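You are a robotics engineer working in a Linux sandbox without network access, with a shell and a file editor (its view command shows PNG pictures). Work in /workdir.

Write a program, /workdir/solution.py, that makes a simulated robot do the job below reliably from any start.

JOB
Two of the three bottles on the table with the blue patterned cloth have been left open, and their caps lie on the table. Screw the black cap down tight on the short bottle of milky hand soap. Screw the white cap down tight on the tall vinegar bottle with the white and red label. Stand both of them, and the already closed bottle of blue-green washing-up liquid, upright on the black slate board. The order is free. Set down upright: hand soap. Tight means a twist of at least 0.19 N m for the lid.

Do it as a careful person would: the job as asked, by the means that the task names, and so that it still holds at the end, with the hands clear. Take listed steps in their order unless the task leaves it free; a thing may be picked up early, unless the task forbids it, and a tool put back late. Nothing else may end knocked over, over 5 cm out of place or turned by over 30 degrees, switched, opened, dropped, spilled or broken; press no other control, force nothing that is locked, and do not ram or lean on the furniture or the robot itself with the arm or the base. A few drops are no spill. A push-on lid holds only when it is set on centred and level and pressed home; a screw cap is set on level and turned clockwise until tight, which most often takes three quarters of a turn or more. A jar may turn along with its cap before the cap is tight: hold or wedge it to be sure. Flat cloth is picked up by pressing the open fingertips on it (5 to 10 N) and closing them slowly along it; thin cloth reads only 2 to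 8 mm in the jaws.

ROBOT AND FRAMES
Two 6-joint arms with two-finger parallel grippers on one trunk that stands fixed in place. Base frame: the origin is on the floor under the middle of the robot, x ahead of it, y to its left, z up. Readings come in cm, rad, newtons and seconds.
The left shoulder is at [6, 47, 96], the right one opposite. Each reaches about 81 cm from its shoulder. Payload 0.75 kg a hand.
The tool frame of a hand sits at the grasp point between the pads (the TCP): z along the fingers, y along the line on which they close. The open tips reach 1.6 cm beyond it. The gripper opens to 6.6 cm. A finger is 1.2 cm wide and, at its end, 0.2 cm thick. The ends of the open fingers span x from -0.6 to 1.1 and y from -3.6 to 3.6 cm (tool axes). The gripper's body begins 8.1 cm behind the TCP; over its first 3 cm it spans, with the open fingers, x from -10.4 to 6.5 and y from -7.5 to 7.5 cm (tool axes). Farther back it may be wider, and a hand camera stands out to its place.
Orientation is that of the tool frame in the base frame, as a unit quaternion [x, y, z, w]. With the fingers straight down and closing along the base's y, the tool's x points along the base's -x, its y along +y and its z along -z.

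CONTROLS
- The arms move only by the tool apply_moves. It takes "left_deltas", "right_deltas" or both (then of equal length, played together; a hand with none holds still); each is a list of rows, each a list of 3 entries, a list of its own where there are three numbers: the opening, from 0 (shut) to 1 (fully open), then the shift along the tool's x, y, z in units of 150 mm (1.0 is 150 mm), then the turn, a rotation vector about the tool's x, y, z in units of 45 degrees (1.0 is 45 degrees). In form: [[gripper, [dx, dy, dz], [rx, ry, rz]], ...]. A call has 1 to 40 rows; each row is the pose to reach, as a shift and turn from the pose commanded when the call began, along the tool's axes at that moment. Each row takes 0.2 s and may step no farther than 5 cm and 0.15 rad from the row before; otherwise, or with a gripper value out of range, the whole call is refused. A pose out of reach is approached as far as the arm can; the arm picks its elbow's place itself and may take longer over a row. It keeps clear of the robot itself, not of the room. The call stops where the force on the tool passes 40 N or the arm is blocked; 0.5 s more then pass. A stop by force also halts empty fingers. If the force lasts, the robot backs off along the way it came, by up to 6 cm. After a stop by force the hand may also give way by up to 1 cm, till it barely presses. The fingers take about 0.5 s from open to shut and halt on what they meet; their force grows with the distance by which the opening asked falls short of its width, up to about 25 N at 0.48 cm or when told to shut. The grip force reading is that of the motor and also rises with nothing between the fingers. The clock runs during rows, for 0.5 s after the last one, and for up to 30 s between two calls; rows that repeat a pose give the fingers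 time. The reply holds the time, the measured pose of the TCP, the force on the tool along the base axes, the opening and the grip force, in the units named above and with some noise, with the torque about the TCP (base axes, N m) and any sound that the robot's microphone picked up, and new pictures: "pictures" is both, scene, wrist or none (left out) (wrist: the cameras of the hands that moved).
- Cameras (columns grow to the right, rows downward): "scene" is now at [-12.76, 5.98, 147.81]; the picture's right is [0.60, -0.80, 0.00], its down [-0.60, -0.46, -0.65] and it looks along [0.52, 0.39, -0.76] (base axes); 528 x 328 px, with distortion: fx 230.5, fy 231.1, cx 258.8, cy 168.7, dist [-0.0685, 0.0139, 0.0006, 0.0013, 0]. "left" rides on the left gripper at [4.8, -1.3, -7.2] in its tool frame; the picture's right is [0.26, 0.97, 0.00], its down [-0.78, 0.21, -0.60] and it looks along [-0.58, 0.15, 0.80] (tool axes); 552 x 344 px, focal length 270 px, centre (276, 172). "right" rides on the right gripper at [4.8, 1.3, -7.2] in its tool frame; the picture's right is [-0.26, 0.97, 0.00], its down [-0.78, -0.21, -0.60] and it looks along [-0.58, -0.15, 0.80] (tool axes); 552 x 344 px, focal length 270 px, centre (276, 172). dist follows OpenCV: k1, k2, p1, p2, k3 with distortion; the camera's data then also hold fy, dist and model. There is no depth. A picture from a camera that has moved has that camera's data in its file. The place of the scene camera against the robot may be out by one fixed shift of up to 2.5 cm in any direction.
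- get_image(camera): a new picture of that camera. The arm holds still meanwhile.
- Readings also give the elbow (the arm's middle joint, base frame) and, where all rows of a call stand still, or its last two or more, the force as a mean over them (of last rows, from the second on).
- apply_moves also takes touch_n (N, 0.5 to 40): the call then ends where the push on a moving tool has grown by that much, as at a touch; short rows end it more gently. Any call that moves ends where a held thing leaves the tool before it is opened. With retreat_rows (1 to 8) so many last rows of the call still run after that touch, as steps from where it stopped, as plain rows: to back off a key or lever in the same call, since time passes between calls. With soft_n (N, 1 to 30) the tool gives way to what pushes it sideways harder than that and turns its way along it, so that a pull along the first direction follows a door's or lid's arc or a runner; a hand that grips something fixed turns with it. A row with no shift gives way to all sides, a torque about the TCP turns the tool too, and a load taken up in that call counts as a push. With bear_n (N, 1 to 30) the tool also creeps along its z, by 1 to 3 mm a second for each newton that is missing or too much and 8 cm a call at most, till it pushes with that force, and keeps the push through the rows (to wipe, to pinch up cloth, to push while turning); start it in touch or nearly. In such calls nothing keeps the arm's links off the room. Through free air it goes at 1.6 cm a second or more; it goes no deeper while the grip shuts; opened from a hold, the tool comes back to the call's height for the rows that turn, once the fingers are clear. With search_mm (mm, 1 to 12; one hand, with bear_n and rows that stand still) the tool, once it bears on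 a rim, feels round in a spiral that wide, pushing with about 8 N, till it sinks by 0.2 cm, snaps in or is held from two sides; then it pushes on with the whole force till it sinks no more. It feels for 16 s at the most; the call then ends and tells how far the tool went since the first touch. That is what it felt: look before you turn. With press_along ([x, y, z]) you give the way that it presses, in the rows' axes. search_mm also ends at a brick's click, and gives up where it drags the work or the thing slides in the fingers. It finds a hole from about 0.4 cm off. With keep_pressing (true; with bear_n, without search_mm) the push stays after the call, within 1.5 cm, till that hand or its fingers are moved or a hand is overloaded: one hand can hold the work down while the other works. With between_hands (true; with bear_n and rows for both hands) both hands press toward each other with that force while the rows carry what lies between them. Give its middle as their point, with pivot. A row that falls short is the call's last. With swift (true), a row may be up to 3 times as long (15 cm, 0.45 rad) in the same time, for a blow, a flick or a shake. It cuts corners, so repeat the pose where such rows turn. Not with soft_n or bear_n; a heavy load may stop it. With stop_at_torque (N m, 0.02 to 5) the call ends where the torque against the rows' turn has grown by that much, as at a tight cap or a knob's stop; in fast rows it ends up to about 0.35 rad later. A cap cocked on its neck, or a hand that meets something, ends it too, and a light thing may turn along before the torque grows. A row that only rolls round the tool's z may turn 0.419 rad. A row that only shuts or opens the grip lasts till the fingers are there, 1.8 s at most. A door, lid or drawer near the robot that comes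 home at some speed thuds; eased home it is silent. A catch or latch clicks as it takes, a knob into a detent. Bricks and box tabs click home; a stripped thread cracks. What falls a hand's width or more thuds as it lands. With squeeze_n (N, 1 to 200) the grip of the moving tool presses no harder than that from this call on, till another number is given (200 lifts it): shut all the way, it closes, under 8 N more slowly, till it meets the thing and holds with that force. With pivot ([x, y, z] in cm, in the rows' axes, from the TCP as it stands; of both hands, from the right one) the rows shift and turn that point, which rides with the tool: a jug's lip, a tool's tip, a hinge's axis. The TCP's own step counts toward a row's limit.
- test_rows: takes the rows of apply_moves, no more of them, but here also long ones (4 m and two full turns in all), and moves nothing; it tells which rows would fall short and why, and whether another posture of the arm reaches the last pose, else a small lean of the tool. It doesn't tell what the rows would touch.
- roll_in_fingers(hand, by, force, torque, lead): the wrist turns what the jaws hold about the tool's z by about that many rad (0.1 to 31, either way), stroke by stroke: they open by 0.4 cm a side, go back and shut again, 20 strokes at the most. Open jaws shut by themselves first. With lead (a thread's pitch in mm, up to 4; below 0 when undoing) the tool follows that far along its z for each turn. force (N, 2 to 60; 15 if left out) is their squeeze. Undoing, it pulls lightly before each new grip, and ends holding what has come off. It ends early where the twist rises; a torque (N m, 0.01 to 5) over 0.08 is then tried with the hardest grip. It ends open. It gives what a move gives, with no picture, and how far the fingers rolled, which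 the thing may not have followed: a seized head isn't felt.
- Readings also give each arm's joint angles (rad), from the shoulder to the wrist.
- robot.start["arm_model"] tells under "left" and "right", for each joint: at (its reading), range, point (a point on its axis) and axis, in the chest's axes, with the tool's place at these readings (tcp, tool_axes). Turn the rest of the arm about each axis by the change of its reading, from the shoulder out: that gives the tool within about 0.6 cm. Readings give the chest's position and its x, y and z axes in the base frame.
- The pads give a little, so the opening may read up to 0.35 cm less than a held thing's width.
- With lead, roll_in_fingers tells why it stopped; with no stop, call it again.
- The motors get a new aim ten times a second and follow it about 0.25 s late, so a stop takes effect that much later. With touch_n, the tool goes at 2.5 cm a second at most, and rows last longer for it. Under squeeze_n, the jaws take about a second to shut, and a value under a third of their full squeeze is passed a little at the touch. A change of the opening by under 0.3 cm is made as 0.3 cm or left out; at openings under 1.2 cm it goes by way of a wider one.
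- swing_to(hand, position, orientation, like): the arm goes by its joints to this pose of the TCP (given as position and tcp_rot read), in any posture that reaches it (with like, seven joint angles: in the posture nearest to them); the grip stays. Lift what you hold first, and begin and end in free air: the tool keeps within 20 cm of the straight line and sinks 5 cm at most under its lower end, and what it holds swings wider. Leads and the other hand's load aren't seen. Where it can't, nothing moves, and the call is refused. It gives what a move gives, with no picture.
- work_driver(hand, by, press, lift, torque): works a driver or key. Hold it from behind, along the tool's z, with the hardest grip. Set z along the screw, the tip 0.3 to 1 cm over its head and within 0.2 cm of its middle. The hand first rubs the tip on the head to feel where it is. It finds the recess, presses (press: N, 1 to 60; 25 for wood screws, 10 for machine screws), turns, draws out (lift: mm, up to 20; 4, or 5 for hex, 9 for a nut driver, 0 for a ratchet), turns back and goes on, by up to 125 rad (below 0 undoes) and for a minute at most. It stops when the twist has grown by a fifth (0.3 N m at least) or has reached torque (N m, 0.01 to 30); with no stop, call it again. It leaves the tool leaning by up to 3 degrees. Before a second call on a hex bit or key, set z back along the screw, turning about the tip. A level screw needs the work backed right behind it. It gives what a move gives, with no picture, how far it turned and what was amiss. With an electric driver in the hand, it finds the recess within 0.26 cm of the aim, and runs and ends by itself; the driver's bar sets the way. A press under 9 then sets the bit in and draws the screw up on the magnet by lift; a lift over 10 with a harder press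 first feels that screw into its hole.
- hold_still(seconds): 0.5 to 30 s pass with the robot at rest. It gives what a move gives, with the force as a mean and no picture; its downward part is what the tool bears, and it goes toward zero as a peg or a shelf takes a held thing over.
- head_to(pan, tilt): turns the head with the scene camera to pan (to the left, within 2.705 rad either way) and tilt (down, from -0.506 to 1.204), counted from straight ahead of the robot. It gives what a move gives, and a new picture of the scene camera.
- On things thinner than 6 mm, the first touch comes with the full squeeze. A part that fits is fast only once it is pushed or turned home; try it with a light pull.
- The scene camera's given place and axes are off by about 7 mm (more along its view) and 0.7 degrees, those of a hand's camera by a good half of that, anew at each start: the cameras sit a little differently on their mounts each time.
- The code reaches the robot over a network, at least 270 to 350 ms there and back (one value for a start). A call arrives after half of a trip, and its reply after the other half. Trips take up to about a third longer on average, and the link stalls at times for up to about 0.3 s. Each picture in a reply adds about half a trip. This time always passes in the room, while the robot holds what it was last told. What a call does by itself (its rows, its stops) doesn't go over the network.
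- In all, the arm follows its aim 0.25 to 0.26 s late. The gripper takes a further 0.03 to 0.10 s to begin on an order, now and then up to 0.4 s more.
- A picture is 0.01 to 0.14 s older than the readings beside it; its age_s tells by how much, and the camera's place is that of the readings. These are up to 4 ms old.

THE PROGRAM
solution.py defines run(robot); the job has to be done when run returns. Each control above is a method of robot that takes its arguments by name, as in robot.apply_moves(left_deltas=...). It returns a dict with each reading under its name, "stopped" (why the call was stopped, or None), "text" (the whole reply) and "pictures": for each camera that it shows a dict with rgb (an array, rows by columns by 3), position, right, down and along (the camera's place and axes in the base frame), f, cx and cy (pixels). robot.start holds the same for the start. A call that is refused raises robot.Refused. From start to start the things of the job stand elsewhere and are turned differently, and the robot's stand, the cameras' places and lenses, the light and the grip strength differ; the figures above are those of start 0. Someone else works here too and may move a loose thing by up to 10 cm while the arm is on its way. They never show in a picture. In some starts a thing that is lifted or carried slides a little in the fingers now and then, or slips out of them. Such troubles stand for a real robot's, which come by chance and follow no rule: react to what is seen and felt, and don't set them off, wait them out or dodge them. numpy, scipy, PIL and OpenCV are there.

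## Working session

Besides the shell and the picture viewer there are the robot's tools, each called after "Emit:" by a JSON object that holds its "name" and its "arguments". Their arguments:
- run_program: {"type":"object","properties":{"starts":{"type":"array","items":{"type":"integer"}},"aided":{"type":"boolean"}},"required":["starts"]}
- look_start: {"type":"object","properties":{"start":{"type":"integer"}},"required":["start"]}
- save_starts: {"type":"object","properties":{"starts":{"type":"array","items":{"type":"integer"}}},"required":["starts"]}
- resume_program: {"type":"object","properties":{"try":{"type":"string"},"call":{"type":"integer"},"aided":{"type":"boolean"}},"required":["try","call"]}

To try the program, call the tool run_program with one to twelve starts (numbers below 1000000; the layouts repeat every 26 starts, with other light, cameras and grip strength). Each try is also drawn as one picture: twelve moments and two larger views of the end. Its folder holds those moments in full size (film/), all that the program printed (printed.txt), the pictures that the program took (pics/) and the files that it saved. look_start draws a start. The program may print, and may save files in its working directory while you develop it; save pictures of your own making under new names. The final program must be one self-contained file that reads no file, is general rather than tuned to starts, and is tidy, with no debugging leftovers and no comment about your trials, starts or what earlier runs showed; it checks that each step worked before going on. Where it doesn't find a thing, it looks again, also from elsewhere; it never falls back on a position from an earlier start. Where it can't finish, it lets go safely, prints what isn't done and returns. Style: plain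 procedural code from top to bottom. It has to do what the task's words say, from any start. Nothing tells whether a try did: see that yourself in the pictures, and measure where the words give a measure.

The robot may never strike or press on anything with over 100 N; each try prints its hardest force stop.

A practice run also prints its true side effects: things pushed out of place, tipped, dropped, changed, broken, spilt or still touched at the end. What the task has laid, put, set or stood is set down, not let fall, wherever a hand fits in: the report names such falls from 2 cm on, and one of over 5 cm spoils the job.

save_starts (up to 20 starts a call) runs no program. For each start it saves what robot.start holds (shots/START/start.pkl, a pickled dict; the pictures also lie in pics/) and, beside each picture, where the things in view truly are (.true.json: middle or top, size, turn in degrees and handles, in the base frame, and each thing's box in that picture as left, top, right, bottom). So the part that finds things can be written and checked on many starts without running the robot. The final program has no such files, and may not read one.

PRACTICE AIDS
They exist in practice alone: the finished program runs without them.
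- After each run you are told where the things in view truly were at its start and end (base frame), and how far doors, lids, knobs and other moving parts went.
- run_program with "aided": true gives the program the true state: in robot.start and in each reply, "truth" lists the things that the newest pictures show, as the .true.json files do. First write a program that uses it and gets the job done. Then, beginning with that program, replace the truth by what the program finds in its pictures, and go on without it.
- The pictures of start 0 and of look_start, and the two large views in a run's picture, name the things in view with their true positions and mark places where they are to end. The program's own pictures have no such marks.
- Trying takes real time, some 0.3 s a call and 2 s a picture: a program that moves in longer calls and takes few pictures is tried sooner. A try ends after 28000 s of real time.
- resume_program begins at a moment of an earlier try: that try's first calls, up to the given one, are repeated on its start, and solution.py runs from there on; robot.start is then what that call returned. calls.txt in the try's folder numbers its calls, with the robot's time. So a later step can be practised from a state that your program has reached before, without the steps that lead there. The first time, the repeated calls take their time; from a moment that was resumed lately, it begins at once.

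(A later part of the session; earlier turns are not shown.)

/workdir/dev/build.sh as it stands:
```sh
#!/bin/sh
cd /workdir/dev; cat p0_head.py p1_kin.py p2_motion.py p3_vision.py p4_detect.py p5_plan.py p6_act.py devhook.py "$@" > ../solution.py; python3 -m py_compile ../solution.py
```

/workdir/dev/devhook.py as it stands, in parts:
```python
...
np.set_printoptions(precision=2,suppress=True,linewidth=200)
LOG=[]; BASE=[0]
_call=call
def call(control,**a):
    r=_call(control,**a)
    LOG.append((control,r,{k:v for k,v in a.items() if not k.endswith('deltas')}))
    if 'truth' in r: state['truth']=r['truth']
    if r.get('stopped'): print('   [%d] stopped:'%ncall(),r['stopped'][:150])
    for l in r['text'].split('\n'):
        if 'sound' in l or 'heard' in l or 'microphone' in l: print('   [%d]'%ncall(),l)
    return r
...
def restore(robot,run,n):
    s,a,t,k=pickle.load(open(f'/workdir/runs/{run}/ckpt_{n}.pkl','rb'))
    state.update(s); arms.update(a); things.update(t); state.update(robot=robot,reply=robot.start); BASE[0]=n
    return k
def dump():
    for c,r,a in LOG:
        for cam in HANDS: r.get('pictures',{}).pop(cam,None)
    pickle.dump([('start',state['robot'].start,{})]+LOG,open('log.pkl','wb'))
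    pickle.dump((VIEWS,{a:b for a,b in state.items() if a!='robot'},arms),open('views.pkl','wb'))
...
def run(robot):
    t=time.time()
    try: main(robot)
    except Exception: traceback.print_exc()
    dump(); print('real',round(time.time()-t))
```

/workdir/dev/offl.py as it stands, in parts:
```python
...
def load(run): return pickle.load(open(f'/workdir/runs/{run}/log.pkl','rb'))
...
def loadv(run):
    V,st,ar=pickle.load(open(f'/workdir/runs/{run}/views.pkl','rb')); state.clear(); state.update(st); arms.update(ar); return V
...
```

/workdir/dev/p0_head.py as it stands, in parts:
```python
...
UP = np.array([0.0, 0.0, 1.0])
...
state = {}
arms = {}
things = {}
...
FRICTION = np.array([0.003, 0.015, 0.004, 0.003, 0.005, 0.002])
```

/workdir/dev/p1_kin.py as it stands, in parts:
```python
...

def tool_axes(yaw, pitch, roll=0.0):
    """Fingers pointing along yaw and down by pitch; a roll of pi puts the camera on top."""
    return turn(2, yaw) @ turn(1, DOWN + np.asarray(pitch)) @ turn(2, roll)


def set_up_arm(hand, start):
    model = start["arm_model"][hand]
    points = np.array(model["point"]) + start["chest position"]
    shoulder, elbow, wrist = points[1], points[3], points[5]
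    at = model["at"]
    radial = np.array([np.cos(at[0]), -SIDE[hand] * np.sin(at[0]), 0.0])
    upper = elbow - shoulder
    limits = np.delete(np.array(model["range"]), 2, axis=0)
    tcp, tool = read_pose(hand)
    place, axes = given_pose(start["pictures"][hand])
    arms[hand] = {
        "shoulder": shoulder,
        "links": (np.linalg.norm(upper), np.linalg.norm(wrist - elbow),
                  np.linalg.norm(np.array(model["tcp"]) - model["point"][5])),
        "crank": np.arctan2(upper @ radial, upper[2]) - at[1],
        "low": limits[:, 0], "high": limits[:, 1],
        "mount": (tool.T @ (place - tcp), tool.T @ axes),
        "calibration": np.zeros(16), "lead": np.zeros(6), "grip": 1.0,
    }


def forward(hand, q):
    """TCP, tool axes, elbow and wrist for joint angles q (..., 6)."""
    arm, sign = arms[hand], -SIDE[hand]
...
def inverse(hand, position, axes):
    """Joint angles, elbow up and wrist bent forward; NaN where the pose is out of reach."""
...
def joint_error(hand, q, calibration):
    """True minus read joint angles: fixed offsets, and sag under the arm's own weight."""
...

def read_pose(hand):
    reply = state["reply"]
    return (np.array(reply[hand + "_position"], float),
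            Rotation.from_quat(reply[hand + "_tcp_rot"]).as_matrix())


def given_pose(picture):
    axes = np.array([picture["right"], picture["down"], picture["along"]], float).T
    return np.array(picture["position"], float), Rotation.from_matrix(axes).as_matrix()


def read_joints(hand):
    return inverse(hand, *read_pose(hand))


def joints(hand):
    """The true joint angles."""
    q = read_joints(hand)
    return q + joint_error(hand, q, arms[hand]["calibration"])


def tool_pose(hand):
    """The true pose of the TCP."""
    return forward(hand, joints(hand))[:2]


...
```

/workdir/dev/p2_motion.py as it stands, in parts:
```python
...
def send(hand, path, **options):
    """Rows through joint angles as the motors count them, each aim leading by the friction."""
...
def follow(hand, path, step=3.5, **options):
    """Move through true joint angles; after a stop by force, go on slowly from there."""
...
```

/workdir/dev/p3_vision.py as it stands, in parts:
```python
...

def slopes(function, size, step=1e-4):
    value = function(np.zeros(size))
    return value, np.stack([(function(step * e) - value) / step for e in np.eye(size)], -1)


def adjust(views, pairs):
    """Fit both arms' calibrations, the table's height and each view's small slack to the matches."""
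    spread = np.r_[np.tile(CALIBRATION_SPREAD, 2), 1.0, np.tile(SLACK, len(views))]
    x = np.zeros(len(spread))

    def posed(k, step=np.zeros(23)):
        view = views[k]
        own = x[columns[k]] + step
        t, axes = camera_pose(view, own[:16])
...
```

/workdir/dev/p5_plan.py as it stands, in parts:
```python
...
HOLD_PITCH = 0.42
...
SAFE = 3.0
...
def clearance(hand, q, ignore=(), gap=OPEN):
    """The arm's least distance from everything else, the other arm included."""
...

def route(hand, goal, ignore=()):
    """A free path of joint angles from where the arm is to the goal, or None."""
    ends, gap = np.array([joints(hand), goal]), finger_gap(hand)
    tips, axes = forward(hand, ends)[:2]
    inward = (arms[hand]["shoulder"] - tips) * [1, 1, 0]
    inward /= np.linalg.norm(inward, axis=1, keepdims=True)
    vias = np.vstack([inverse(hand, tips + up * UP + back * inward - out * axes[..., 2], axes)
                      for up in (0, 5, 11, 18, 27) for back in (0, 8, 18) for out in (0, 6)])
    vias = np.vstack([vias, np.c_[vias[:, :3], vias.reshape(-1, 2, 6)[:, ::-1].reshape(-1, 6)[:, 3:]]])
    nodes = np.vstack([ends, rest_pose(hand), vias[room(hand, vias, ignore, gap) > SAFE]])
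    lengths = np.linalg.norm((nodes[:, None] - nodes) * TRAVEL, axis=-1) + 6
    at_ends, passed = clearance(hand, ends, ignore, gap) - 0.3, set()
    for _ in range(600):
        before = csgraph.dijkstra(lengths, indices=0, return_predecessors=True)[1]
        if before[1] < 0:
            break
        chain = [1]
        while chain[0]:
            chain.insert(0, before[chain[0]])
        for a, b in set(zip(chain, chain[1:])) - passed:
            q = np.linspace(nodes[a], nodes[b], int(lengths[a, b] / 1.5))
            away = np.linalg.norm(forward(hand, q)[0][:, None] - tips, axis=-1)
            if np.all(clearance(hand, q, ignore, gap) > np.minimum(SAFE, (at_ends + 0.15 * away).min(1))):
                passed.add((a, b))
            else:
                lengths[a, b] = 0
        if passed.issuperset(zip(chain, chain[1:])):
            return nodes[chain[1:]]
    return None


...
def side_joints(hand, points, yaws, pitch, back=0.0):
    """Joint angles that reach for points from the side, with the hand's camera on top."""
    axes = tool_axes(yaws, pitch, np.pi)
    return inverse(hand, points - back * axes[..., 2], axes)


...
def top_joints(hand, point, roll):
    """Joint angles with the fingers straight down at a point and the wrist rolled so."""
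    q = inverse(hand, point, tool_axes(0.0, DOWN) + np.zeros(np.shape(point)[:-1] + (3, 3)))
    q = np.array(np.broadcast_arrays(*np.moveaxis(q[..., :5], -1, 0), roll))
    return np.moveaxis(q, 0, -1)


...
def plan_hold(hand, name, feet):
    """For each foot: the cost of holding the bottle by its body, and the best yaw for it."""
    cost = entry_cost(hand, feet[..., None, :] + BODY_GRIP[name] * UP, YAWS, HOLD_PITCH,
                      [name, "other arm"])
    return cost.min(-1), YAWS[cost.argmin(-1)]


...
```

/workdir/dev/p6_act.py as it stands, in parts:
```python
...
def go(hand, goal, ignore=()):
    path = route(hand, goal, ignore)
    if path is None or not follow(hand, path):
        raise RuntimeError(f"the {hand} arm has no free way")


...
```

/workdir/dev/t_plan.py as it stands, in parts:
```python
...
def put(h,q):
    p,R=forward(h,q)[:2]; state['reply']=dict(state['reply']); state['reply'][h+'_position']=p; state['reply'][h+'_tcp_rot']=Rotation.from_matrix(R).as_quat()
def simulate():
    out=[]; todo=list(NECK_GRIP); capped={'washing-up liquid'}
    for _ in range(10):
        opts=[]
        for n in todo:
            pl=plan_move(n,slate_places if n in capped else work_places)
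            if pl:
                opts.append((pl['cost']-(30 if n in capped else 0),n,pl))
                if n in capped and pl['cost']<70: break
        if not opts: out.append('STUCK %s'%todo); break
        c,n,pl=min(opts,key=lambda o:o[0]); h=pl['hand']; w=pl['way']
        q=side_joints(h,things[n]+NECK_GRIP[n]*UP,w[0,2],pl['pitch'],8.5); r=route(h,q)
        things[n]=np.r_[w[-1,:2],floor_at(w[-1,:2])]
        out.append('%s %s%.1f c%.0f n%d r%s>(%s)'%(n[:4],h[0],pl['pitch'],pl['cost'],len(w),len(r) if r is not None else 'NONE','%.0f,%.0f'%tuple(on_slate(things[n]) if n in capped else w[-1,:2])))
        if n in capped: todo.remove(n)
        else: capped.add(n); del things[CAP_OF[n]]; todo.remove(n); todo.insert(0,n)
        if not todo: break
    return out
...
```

View /workdir/pics/t.png

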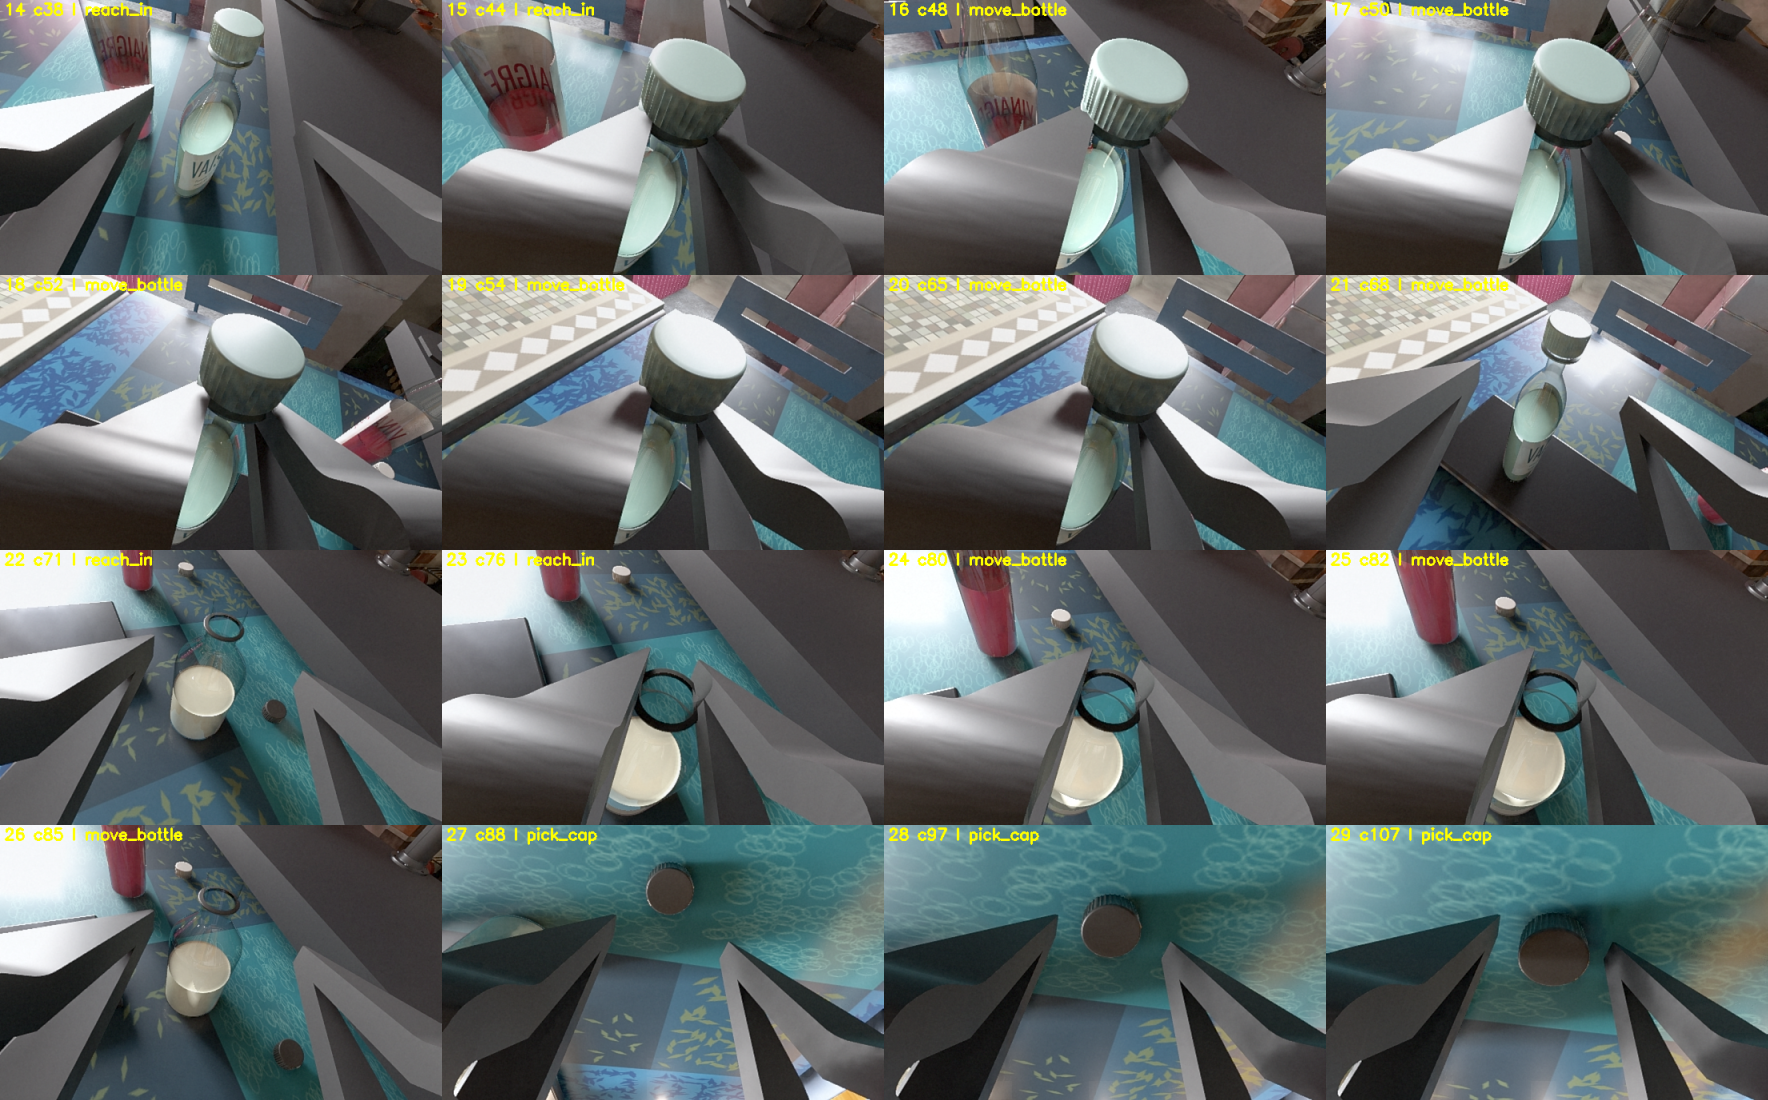

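```bash
cd /workdir/dev; cat > t_r.py <<'E'
from offl import *
V=loadv('014_start4'); things.update(V[-1]['things']); things.pop('black cap',0)
name='hand soap'; c,yaw=plan_hold('right',name,things[name]); print(c,yaw,things[name])
g=side_joints('right',things[name]+7.5*UP,yaw,HOLD_PITCH,8.0); print(g,clearance('right',g[None]),clearance('right',g[None],['other arm']),clearance('right',joints('right')[None]))
print(joints('left'),tool_pose('left')[0])
L=load('014_start4')
for n in list(range(39,44))+list(range(88,108)):
    state['reply']=L[n][1]; r=L[n][1]; print(n,r['left_position'],r['left_joint angles'],(read_joints('left')-np.delete(r['left_joint angles'],2))*1e3)
E
python3 -W ignore t_r.py
```

```text
13.160162354916787 1.0471975511965976 [33.54 11.3  75.13]
[ 1.18  0.57  1.93 -2.89  0.52 -0.16] [1.71] [1.71] [13.66]
[ 0.9   0.28  1.53 -0.    1.33  2.8 ] [32.65 13.23 96.15]
39 [28.0, 1.66, 93.27] [0.892, 0.311, 0.0, 2.142, 2.164, 0.757, 0.613] [-0.41  0.82 -1.5   1.87 -0.24  0.02]
40 [27.93, 1.49, 93.48] [0.894, 0.312, 0.0, 2.138, 2.169, 0.764, 0.609] [-0.27  0.4  -1.31 -1.15 -1.31  2.61]
41 [28.17, -3.06, 91.87] [0.967, 0.433, 0.0, 1.988, 2.232, 0.698, 0.6] [ 0.55  0.9  -0.95 -1.42 -0.75  3.92]
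42 [27.96, -3.2, 91.96] [0.97, 0.435, 0.0, 1.986, 2.231, 0.707, 0.607] [ 0.18  0.92 -0.59 -0.73 -0.79  1.74]
43 [27.88, -3.24, 91.95] [0.97, 0.436, 0.0, 1.984, 2.225, 0.71, 0.613] [-0.25  1.41 -0.89 -3.96 -0.58  4.07]
88 [27.23, 21.55, 83.29] [0.88, 0.178, 0.0, 2.178, -0.012, 0.747, 0.841] [ 0.4   0.53  0.58 -0.51 -1.55  2.43]
89 [26.7, 21.51, 79.52] [0.88, 0.276, 0.0, 2.21, 0.023, 0.625, 0.82] [ 0.51 -0.36  0.35 -0.58 -2.88  2.51]
90 [26.71, 21.69, 79.16] [0.885, 0.284, 0.0, 2.211, 0.003, 0.62, 0.824] [-2.65  2.35 -0.15  3.76 -1.39 -5.14]
91 [26.73, 21.73, 79.15] [0.876, 0.284, 0.0, 2.211, 0.023, 0.62, 0.822] [-0.    2.02  1.1  -1.78 -2.81 -1.14]
92 [26.62, 21.65, 79.27] [0.881, 0.284, 0.0, 2.21, 0.019, 0.627, 0.819] [ 0.64  0.83 -2.61 -2.29  1.87  3.24]
93 [26.89, 21.44, 79.43] [0.883, 0.279, 0.0, 2.21, 0.009, 0.614, 0.82] [-0.32  0.94 -2.19 -1.42  1.25  2.53]
94 [26.66, 21.67, 79.33] [0.88, 0.279, 0.0, 2.215, 0.021, 0.618, 0.813] [-0.16  0.12 -0.49 -2.69 -0.47  4.09]
95 [26.56, 21.72, 79.19] [0.885, 0.283, 0.0, 2.215, 0.012, 0.62, 0.827] [-0.49  0.46 -0.69 -2.97 -0.66  2.23]
96 [26.71, 21.61, 79.28] [0.88, 0.283, 0.0, 2.21, 0.017, 0.621, 0.819] [ 1.46  0.53 -0.68 -3.37  0.28  3.49]
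97 [26.76, 21.6, 79.3] [0.88, 0.283, 0.0, 2.21, 0.019, 0.621, 0.815] [-0.35  0.19 -1.12 -3.01 -0.42  3.79]
98 [26.9, 21.27, 77.26] [0.883, 0.344, 0.0, 2.211, 0.019, 0.546, 0.819] [-0.51  1.5  -0.02 -0.23 -2.67 -0.41]
99 [26.79, 21.7, 77.15] [0.88, 0.346, 0.0, 2.215, 0.01, 0.553, 0.826] [ 0.36  0.86 -0.71 -2.81  1.66  4.3 ]
100 [26.65, 21.54, 77.08] [0.883, 0.347, 0.0, 2.217, 0.019, 0.55, 0.815] [ 0.45  1.47 -1.46 -1.33 -1.37  3.51]
101 [26.78, 21.65, 77.03] [0.878, 0.349, 0.0, 2.217, 0.019, 0.546, 0.813] [ 1.11  0.44 -0.29 -3.95 -0.81  5.38]
102 [26.73, 21.66, 77.04] [0.881, 0.349, 0.0, 2.217, 0.014, 0.548, 0.82] [-0.07 -0.08  0.06 -1.62 -1.16  2.45]
103 [26.6, 21.53, 77.08] [0.887, 0.347, 0.0, 2.217, 0.012, 0.55, 0.82] [ 0.36  1.64 -1.89 -2.37  0.55  5.24]
104 [26.83, 21.54, 77.13] [0.878, 0.346, 0.0, 2.218, 0.026, 0.541, 0.812] [-0.17 -0.03 -0.22 -3.62 -0.71  2.85]
105 [26.68, 21.72, 77.09] [0.881, 0.346, 0.0, 2.218, 0.012, 0.552, 0.824] [ 1.56  0.99 -0.31 -4.78 -0.87  4.47]
106 [26.71, 21.65, 77.1] [0.88, 0.347, 0.0, 2.217, 0.017, 0.55, 0.817] [-0.15 -0.07  0.34  0.82 -1.61 -0.21]
107 [26.74, 21.64, 77.09] [0.88, 0.347, 0.0, 2.217, 0.017, 0.55, 0.817] [-0.67  0.77 -0.69  0.84 -1.41 -0.75]
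```

```bash
cd /workdir/dev; python3 - <<'E'
s=open('p1_kin.py').read()
s=s.replace('''def read_joints(hand):
    return inverse(hand, *read_pose(hand))
''','''def read_joints(hand):
    """The joint readings, refined by the finer reading of the TCP's position."""
    q = np.delete(state["reply"][hand + "_joint angles"], 2)
    position, slope = slopes(lambda step: forward(hand, q + step)[0], 6)
    return q + np.linalg.pinv(slope, 0.02) @ (state["reply"][hand + "_position"] - position)
''')
a=s.index('def read_pose'); b=s.index('def given_pose'); s=s[:a]+s[b:]
s=s.replace('''    tcp, tool = read_pose(hand)
    place, axes = given_pose(start["pictures"][hand])
''','').replace('''        "mount": (tool.T @ (place - tcp), tool.T @ axes),
''','').replace('''"grip": 1.0,
    }
''','''"grip": 1.0,
    }
    tcp, tool = tool_pose(hand)
    place, axes = given_pose(start["pictures"][hand])
    arms[hand]["mount"] = tool.T @ (place - tcp), tool.T @ axes
''')
s=s.replace('def tool_axes(','''def slopes(function, size, step=1e-4):
    value = function(np.zeros(size))
    return value, np.stack([(function(step * e) - value) / step for e in np.eye(size)], -1)


def tool_axes(''')
open('p1_kin.py','w').write(s)
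s=open('p3_vision.py').read()
a=s.index('def slopes'); b=s.index('def adjust'); s=s[:a]+s[b:]
open('p3_vision.py','w').write(s)
s=open('p5_plan.py').read()
s=s.replace('def route(hand, goal, ignore=()):','def route(hand, goal, margin, ignore=()):').replace('gap) > SAFE]])','gap) > margin]])').replace('np.minimum(SAFE, (at_ends','np.minimum(margin, (at_ends')
open('p5_plan.py','w').write(s)
s=open('p6_act.py').read()
s=s.replace('''    path = route(hand, goal, ignore)
    if path is None or not follow(hand, path):
        raise RuntimeError(f"the {hand} arm has no free way")
''','''    for margin, step in ((SAFE, 3.5), (2.0, 2.0), (1.2, 1.2)):
        path = route(hand, goal, margin, ignore)
        if path is not None and follow(hand, path, step):
            return
    raise RuntimeError(f"the {hand} arm has no free way")
''')
open('p6_act.py','w').write(s)
s=open('devhook.py').read()
s=s.replace("    r=_call(control,**a)\n","    t=time.time(); r=_call(control,**a); REAL[bool(r.get('pictures'))].append(time.time()-t)\n").replace("LOG=[]; BASE=[0]","LOG=[]; BASE=[0]; REAL=([],[])")
s=s.replace("print('real',round(time.time()-t))","print('real',round(time.time()-t),[(len(x),round(sum(x))) for x in REAL])")
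open('devhook.py','w').write(s)
s=open('t_plan.py').read()
s=s.replace("""state['reply'][h+'_tcp_rot']=Rotation.from_matrix(R).as_quat()""","""state['reply'][h+'_joint angles']=np.insert(q,2,0)""").replace("r=route(h,q)","r=route(h,q,1.2)")
open('t_plan.py','w').write(s)
E
cat > t_r.py <<'E'
from offl import *
V=loadv('014_start4'); things.update(V[-1]['things']); things.pop('black cap',0)
name='hand soap'; c,yaw=plan_hold('right',name,things[name])
g=side_joints('right',things[name]+7.5*UP,yaw,HOLD_PITCH,8.0)
for m in (3,2,1.2): t=time.time(); print(m,route('right',g,m),time.time()-t)
E
python3 -W ignore t_r.py
cat > x_servo.py <<'E'
def main(robot):
    restore(robot,'014_start4',85)
    rng=np.random.default_rng(1); out=[]
    h='left'
    go(h,top_joints(h,np.array([34,12,106.]),2.0)); q0=joints(h)
    F0=FRICTION.copy()
    for label,F,rows in (('lead2',[1.5,15,3,1,3,0.5],2),('lead5',[2.5,16,4,2,5,1.5],5),('half5',[1,12,2,1,2,0.5],5),('none3',[0,8,0,0,0,0],3)):
        FRICTION[:]=np.array(F)*1e-3; E=[]
        for k in range(4):
            p=np.array([34,12,106.])+rng.normal(size=3)*1.0; q=top_joints(h,p,2.0); e=[]
            for it in range(5):
                a=read_joints(h); b=q-joint_error(h,q,arms[h]['calibration'])
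                d=b-a; d[np.abs(d)<0.0007]=0
                send(h,a+np.linspace(0,1,rows+1)[1:,None]*d) if np.abs(d).max()<0.02 else follow(h,q,1.0)
                e.append(np.linalg.norm(tool_pose(h)[0]-p)); out.append((label,k,it,(joints(h)-q)*1e3,d*1e3))
            E.append(e)
        print(label,np.array(E))
    pickle.dump(out,open('out.pkl','wb'))
E
./build.sh x_servo.py
```

```text
3 None 0.13423895835876465
2 None 0.1491997241973877
1.2 [[ 1.22 -0.19  2.56 -2.73  0.41 -0.31]
 [ 1.18  0.57  1.93 -2.89  0.52 -0.16]] 0.11471390724182129
```

Emit:
{"name": "resume_program", "arguments": {"try": "014_start4", "call": 85}}

```text
start 4: the program ran to its end; ended at 351 s after 81 calls; force stops 1, the hardest at 40 N; side effects: none; picture: runs/015_start4/film.png
truly, at the start (base frame, cm): washing-up liquid bottle middle [27.8, -3.7, 84.8], turned -110.0 degrees; slate board middle [58.5, 4.8, 75.8], turned -178.0 degrees; hand soap bottle middle [37.0, 19.0, 82.8], turned 0.0 degrees; vinegar cleaner bottle middle [37.0, -9.0, 88.3], turned 0.0 degrees; lid middle [27.8, -3.7, 94.2], turned -110.0 degrees; lid middle [27.0, -12.0, 75.7], turned 0.0 degrees; lid middle [27.0, 22.0, 75.7], turned 0.0 degrees
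truly, at the end (base frame, cm): washing-up liquid bottle middle [65.0, 4.7, 86.6], turned -70.0 degrees; slate board middle [58.5, 4.8, 75.8], turned -178.0 degrees; hand soap bottle middle [34.2, 11.3, 82.8], turned 0.0 degrees; vinegar cleaner bottle middle [37.0, -9.0, 88.3], turned 0.0 degrees; lid middle [27.0, 22.0, 75.7], turned 0.0 degrees; lid middle [65.0, 4.7, 96.0], turned -70.0 degrees; lid middle [27.0, -12.0, 75.7], turned 0.0 degrees
lead2 [[0.24 0.11 0.22 0.08 0.21]
 [0.22 0.05 0.13 0.04 0.03]
 [0.16 0.18 0.06 0.07 0.06]
 [0.14 0.05 0.01 0.12 0.07]]
lead5 [[0.24 0.09 0.24 0.09 0.11]
 [0.12 0.09 0.22 0.23 0.14]
 [0.06 0.12 0.1  0.19 0.17]
 [0.02 0.11 0.08 0.17 0.17]]
half5 [[0.3  0.09 0.31 0.12 0.17]
 [0.26 0.12 0.1  0.11 0.14]
 [0.23 0.09 0.11 0.25 0.3 ]
 [0.16 0.15 0.12 0.38 0.17]]
none3 [[0.36 0.1  0.3  0.28 0.26]
 [0.2  0.11 0.12 0.11 0.06]
 [0.29 0.1  0.11 0.28 0.19]
 [0.37 0.11 0.1  0.1  0.24]]
real 483 [(81, 483), (0, 0)]
```

```bash
cd /workdir/dev; ls -la; cat build.sh; cat p0_head.py p1_kin.py p2_motion.py
```

```text
total 49340
drwxr-xr-x 2 agent agent     4096 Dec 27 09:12 .
drwxr-xr-x 8 agent agent     4096 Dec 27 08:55 ..
-rw-r--r-- 1 agent agent  6082943 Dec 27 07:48 G.pkl
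-rw-r--r-- 1 agent agent 44216751 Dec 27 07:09 V.pkl
-rwxr-xr-x 1 agent agent      183 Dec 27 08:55 build.sh
-rw-r--r-- 1 agent agent     1127 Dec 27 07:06 chk1.py
-rw-r--r-- 1 agent agent     2349 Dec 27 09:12 devhook.py
-rw-r--r-- 1 agent agent     1452 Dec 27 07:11 fitj.py
-rw-r--r-- 1 agent agent     2300 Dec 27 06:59 kin.py
-rw-r--r-- 1 agent agent     1425 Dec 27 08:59 offl.py
-rw-r--r-- 1 agent agent     1298 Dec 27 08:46 p0_head.py
-rw-r--r-- 1 agent agent     5120 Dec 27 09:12 p1_kin.py
-rw-r--r-- 1 agent agent     3756 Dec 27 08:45 p2_motion.py
-rw-r--r-- 1 agent agent     8855 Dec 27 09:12 p3_vision.py
-rw-r--r-- 1 agent agent     5941 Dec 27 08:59 p4_detect.py
-rw-r--r-- 1 agent agent    14624 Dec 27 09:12 p5_plan.py
-rw-r--r-- 1 agent agent     6359 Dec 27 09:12 p6_act.py
-rw-r--r-- 1 agent agent     1216 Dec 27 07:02 probe1.py
-rw-r--r-- 1 agent agent      523 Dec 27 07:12 probe2.py
-rw-r--r-- 1 agent agent      550 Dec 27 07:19 probe3.py
-rw-r--r-- 1 agent agent      876 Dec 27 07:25 probe4.py
-rw-r--r-- 1 agent agent      891 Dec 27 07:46 probe5.py
-rw-r--r-- 1 agent agent     1046 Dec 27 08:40 probe6.py
-rw-r--r-- 1 agent agent     1254 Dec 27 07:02 probelib.py
-rw-r--r-- 1 agent agent     3047 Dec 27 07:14 probelib2.py
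-rw-r--r-- 1 agent agent      807 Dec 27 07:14 showlog.py
-rw-r--r-- 1 agent agent     4818 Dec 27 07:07 slam0.py
-rw-r--r-- 1 agent agent      463 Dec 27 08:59 sv.py
-rw-r--r-- 1 agent agent      553 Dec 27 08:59 t_b.py
-rw-r--r-- 1 agent agent     1369 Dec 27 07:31 t_cal.py
-rw-r--r-- 1 agent agent      121 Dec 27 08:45 t_cloth.py
-rw-r--r-- 1 agent agent     1084 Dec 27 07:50 t_col.py
-rw-r--r-- 1 agent agent     1521 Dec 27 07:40 t_crop.py
-rw-r--r-- 1 agent agent     2122 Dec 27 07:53 t_det.py
-rw-r--r-- 1 agent agent     1098 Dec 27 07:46 t_grip.py
-rw-r--r-- 1 agent agent      671 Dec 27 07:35 t_lay.py
-rw-r--r-- 1 agent agent      604 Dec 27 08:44 t_n.py
-rw-r--r-- 1 agent agent     2362 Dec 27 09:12 t_plan.py
-rw-r--r-- 1 agent agent      710 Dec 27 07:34 t_plate.py
-rw-r--r-- 1 agent agent     1084 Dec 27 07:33 t_prof.py
-rw-r--r-- 1 agent agent      448 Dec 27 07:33 t_prof0.py
-rw-r--r-- 1 agent agent      300 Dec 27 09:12 t_r.py
-rw-r--r-- 1 agent agent      504 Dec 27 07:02 tile.py
-rw-r--r-- 1 agent agent      967 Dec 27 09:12 x_servo.py
#!/bin/sh
cd /workdir/dev; cat p0_head.py p1_kin.py p2_motion.py p3_vision.py p4_detect.py p5_plan.py p6_act.py devhook.py "$@" > ../solution.py; python3 -m py_compile ../solution.py
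"""Cap two open bottles and stand all three bottles on the slate board.

Lengths are in cm and angles in rad. The hand cameras are located against the pattern of the
table cloth, which calibrates the joints; all later poses are true poses in the base frame.
"""
import cv2
import numpy as np
from scipy import ndimage, sparse, spatial
from scipy.sparse import csgraph
from scipy.spatial.transform import Rotation

HANDS = ("left", "right")
SIDE = {"left": 1, "right": -1}
OTHER = {"left": "right", "right": "left"}
DOWN = np.pi / 2
UP = np.array([0.0, 0.0, 1.0])
TABLE = 74.9
CLOTH_WIDTH = 80
OPEN = 6.6

state = {}
arms = {}
things = {}

# Corners of a finger in the tool's axes, from its inner face outward, with a small margin.
FINGER = np.array([[x, y, z] for x, z, out in ((-0.8, 1.9, 0.5), (0.8, 1.9, 0.5), (-0.9, -1.0, 2.0),
                                              (-2.2, -5.0, 3.5), (2.2, -3.0, 3.5))
                   for y in (-0.2, out)])
# Joint offsets, sag per N m, and the shift and turn of a hand's camera on its mount.
CALIBRATION_SPREAD = np.r_[[0.03] * 3, [0.08] * 3, [0.006] * 4, [0.4] * 3, [0.006] * 3]
SLACK = np.r_[[0.06] * 3, [0.002] * 3]
# How far the aim of each joint has to lead it before it moves.
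FRICTION = np.array([0.003, 0.015, 0.004, 0.003, 0.005, 0.002])


# ---------------------------------------------------------------- kinematics

def turn(axis, angle):
    """Rotation matrices about one coordinate axis."""
    angle = np.asarray(angle, float)
    i, j = (axis + 1) % 3, (axis + 2) % 3
    m = np.zeros(angle.shape + (3, 3))
    m[..., axis, axis] = 1
    m[..., i, i] = m[..., j, j] = np.cos(angle)
    m[..., j, i] = np.sin(angle)
    m[..., i, j] = -m[..., j, i]
    return m


def rot_exp(vector):
    return Rotation.from_rotvec(vector).as_matrix()


def rot_log(matrix):
    return Rotation.from_matrix(matrix).as_rotvec()


def slopes(function, size, step=1e-4):
    value = function(np.zeros(size))
    return value, np.stack([(function(step * e) - value) / step for e in np.eye(size)], -1)


def tool_axes(yaw, pitch, roll=0.0):
    """Fingers pointing along yaw and down by pitch; a roll of pi puts the camera on top."""
    return turn(2, yaw) @ turn(1, DOWN + np.asarray(pitch)) @ turn(2, roll)


def set_up_arm(hand, start):
    model = start["arm_model"][hand]
    points = np.array(model["point"]) + start["chest position"]
    shoulder, elbow, wrist = points[1], points[3], points[5]
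    at = model["at"]
    radial = np.array([np.cos(at[0]), -SIDE[hand] * np.sin(at[0]), 0.0])
    upper = elbow - shoulder
    limits = np.delete(np.array(model["range"]), 2, axis=0)
    arms[hand] = {
        "shoulder": shoulder,
        "links": (np.linalg.norm(upper), np.linalg.norm(wrist - elbow),
                  np.linalg.norm(np.array(model["tcp"]) - model["point"][5])),
        "crank": np.arctan2(upper @ radial, upper[2]) - at[1],
        "low": limits[:, 0], "high": limits[:, 1],
        "calibration": np.zeros(16), "lead": np.zeros(6), "grip": 1.0,
    }
    tcp, tool = tool_pose(hand)
    place, axes = given_pose(start["pictures"][hand])
    arms[hand]["mount"] = tool.T @ (place - tcp), tool.T @ axes


def forward(hand, q):
    """TCP, tool axes, elbow and wrist for joint angles q (..., 6)."""
    arm, sign = arms[hand], -SIDE[hand]
    upper, fore, tool = arm["links"]
    waist = turn(2, sign * q[..., 0])
    elbow = arm["shoulder"] + upper * (waist @ turn(1, q[..., 1] + arm["crank"]))[..., 2]
    forearm = waist @ turn(1, q[..., 1] + q[..., 2])
    wrist = elbow + fore * forearm[..., 2]
    axes = forearm @ turn(2, sign * q[..., 3]) @ turn(1, q[..., 4]) @ turn(2, sign * q[..., 5])
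    return wrist + tool * axes[..., 2], axes, elbow, wrist


def inverse(hand, position, axes):
    """Joint angles, elbow up and wrist bent forward; NaN where the pose is out of reach."""
    arm, sign = arms[hand], -SIDE[hand]
    upper, fore, tool = arm["links"]
    w = np.asarray(position, float) - tool * axes[..., 2] - arm["shoulder"]
    waist = np.arctan2(w[..., 1], w[..., 0])
    cosine = ((w ** 2).sum(-1) - upper ** 2 - fore ** 2) / (2 * upper * fore)
    bend = np.arccos(np.where(np.abs(cosine) < 1, cosine, np.nan))
    lean = (np.arctan2(np.hypot(w[..., 0], w[..., 1]), w[..., 2])
            - np.arctan2(fore * np.sin(bend), upper + fore * np.cos(bend)))
    m = np.swapaxes(turn(2, waist) @ turn(1, lean + bend), -1, -2) @ axes
    return np.stack([sign * waist, lean - arm["crank"], bend + arm["crank"],
                     sign * np.arctan2(m[..., 1, 2], m[..., 0, 2]),
                     np.arccos(np.clip(m[..., 2, 2], -1, 1)),
                     sign * np.arctan2(m[..., 2, 1], -m[..., 2, 0])], -1)


def joint_error(hand, q, calibration):
    """True minus read joint angles: fixed offsets, and sag under the arm's own weight."""
    tcp, axes, elbow, wrist = forward(hand, q)
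    shoulder = arms[hand]["shoulder"]
    masses = [(shoulder + elbow) / 2, (elbow + wrist) / 2, (wrist + tcp) / 2]
    waist = turn(2, -SIDE[hand] * q[..., 0])
    forearm = waist @ turn(1, q[..., 1] + q[..., 2])
    hinges = [(shoulder, waist[..., 1], 0), (elbow, waist[..., 1], 1),
              (wrist, -SIDE[hand] * forearm[..., 2], 2),
              (wrist, (forearm @ turn(2, -SIDE[hand] * q[..., 3]))[..., 1], 2)]
    error = np.zeros(q.shape) + calibration[:6]
    for k, (origin, axis, first) in enumerate(hinges):
        torque = 0.09 * (np.cross(sum(m - origin for m in masses[first:]), -UP) * axis).sum(-1)
        error[..., k + 1] += calibration[6 + k] * torque
    return error


def given_pose(picture):
    axes = np.array([picture["right"], picture["down"], picture["along"]], float).T
    return np.array(picture["position"], float), Rotation.from_matrix(axes).as_matrix()


def read_joints(hand):
    """The joint readings, refined by the finer reading of the TCP's position."""
    q = np.delete(state["reply"][hand + "_joint angles"], 2)
    position, slope = slopes(lambda step: forward(hand, q + step)[0], 6)
    return q + np.linalg.pinv(slope, 0.02) @ (state["reply"][hand + "_position"] - position)


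def joints(hand):
    """The true joint angles."""
    q = read_joints(hand)
    return q + joint_error(hand, q, arms[hand]["calibration"])


def tool_pose(hand):
    """The true pose of the TCP."""
    return forward(hand, joints(hand))[:2]


def finger_gap(hand):
    return state["reply"][hand + "_finger_gap"]


# ---------------------------------------------------------------- motion

def call(control, **arguments):
    reply = getattr(state["robot"], control)(**arguments)
    if "left_position" in reply:
        state["reply"] = reply
    return reply


def apply_rows(hand, shifts, turns, **options):
    """One apply_moves call with shifts (cm) and turns (rad) in the tool's axes; True if not stopped."""
    rows = [[arms[hand]["grip"], (s / 15.0).tolist(), (t / (np.pi / 4)).tolist()]
            for s, t in zip(shifts, turns)]
    stopped = call("apply_moves", **{hand + "_deltas": rows}, **options)["stopped"]
    if stopped:
        arms[hand]["lead"] = np.zeros(6)
    return not stopped


def stand(hand, rows=1, **options):
    return apply_rows(hand, np.zeros((rows, 3)), np.zeros((rows, 3)), **options)


def set_grip(hand, opening, rows=1):
    """Open the fingers to so many cm, or shut them with 0; returns the gap that is left."""
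    arms[hand]["grip"] = min(opening / OPEN, 1.0)
    stand(hand, rows)
    return finger_gap(hand)


def send(hand, path, **options):
    """Rows through joint angles as the motors count them, each aim leading by the friction."""
    arm, here = arms[hand], read_joints(hand)
    origin, frame = forward(hand, here + arm["lead"])[:2]
    aims = []
    for q, change in zip(path, np.diff(path, axis=0, prepend=here[None])):
        arm["lead"] = np.clip(arm["lead"] + np.clip(12 * change, -FRICTION, FRICTION), -FRICTION, FRICTION)
        aims.append(q + arm["lead"])
    positions, axes = forward(hand, np.array(aims))[:2]
    return apply_rows(hand, (positions - origin) @ frame, rot_log(frame.T @ axes), **options)


def spaced(hand, path, step):
    """Resample a path of joint angles into rows of at most step cm, eased at both ends."""
    knots = np.arange(len(path))
    fine = np.linspace(0, knots[-1], 30 * len(path))
    q = np.stack([np.interp(fine, knots, column) for column in path.T], -1)
    positions, axes = forward(hand, q)[:2]
    angles = np.linalg.norm(rot_log(np.swapaxes(axes[:-1], 1, 2) @ axes[1:]), axis=1)
    lengths = np.maximum(np.linalg.norm(np.diff(positions, axis=0), axis=1) / step, angles / 0.115)
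    along = np.r_[0, np.cumsum(lengths + 1e-9)]
    weights = np.ones(int(along[-1]) + 2)
    weights[[0, -1]] = 0.5
    marks = np.cumsum(weights) / weights.sum() * along[-1]
    return np.stack([np.interp(marks, along, column) for column in q.T], -1)


def follow(hand, path, step=3.5, **options):
    """Move through true joint angles; after a stop by force, go on slowly from there."""
    path = np.atleast_2d(path)
    path = path - joint_error(hand, path, arms[hand]["calibration"])
    for _ in range(3):
        path = spaced(hand, np.vstack([read_joints(hand), path]), step)
        while len(path) and send(hand, path[:40], **options):
            path = path[40:]
        if not len(path):
            return True
        path = path[np.abs(path[:40] - read_joints(hand)).max(1).argmin():]
        step = min(step, 1.0)
    return False


def settle(hand, q, tolerance):
    """Repeat a small move until the TCP has come within the tolerance of its aim."""
    for _ in range(8):
        if np.linalg.norm(forward(hand, q)[0] - tool_pose(hand)[0]) < tolerance:
            return True
        follow(hand, q, 1.0)
    return False


def slide(hand, position, axes, step=1.5, tolerance=None):
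    """Move the TCP straight to a pose near by."""
    begin = tool_pose(hand)[0]
    path = inverse(hand, np.linspace(begin, position, 6)[1:], np.tile(axes, (5, 1, 1)))
    if np.isnan(path).any() or np.abs(path[0] - joints(hand)).max() > 1.0 or not follow(hand, path, step):
        return False
    if tolerance:
        settle(hand, path[-1], tolerance)
    return True
```

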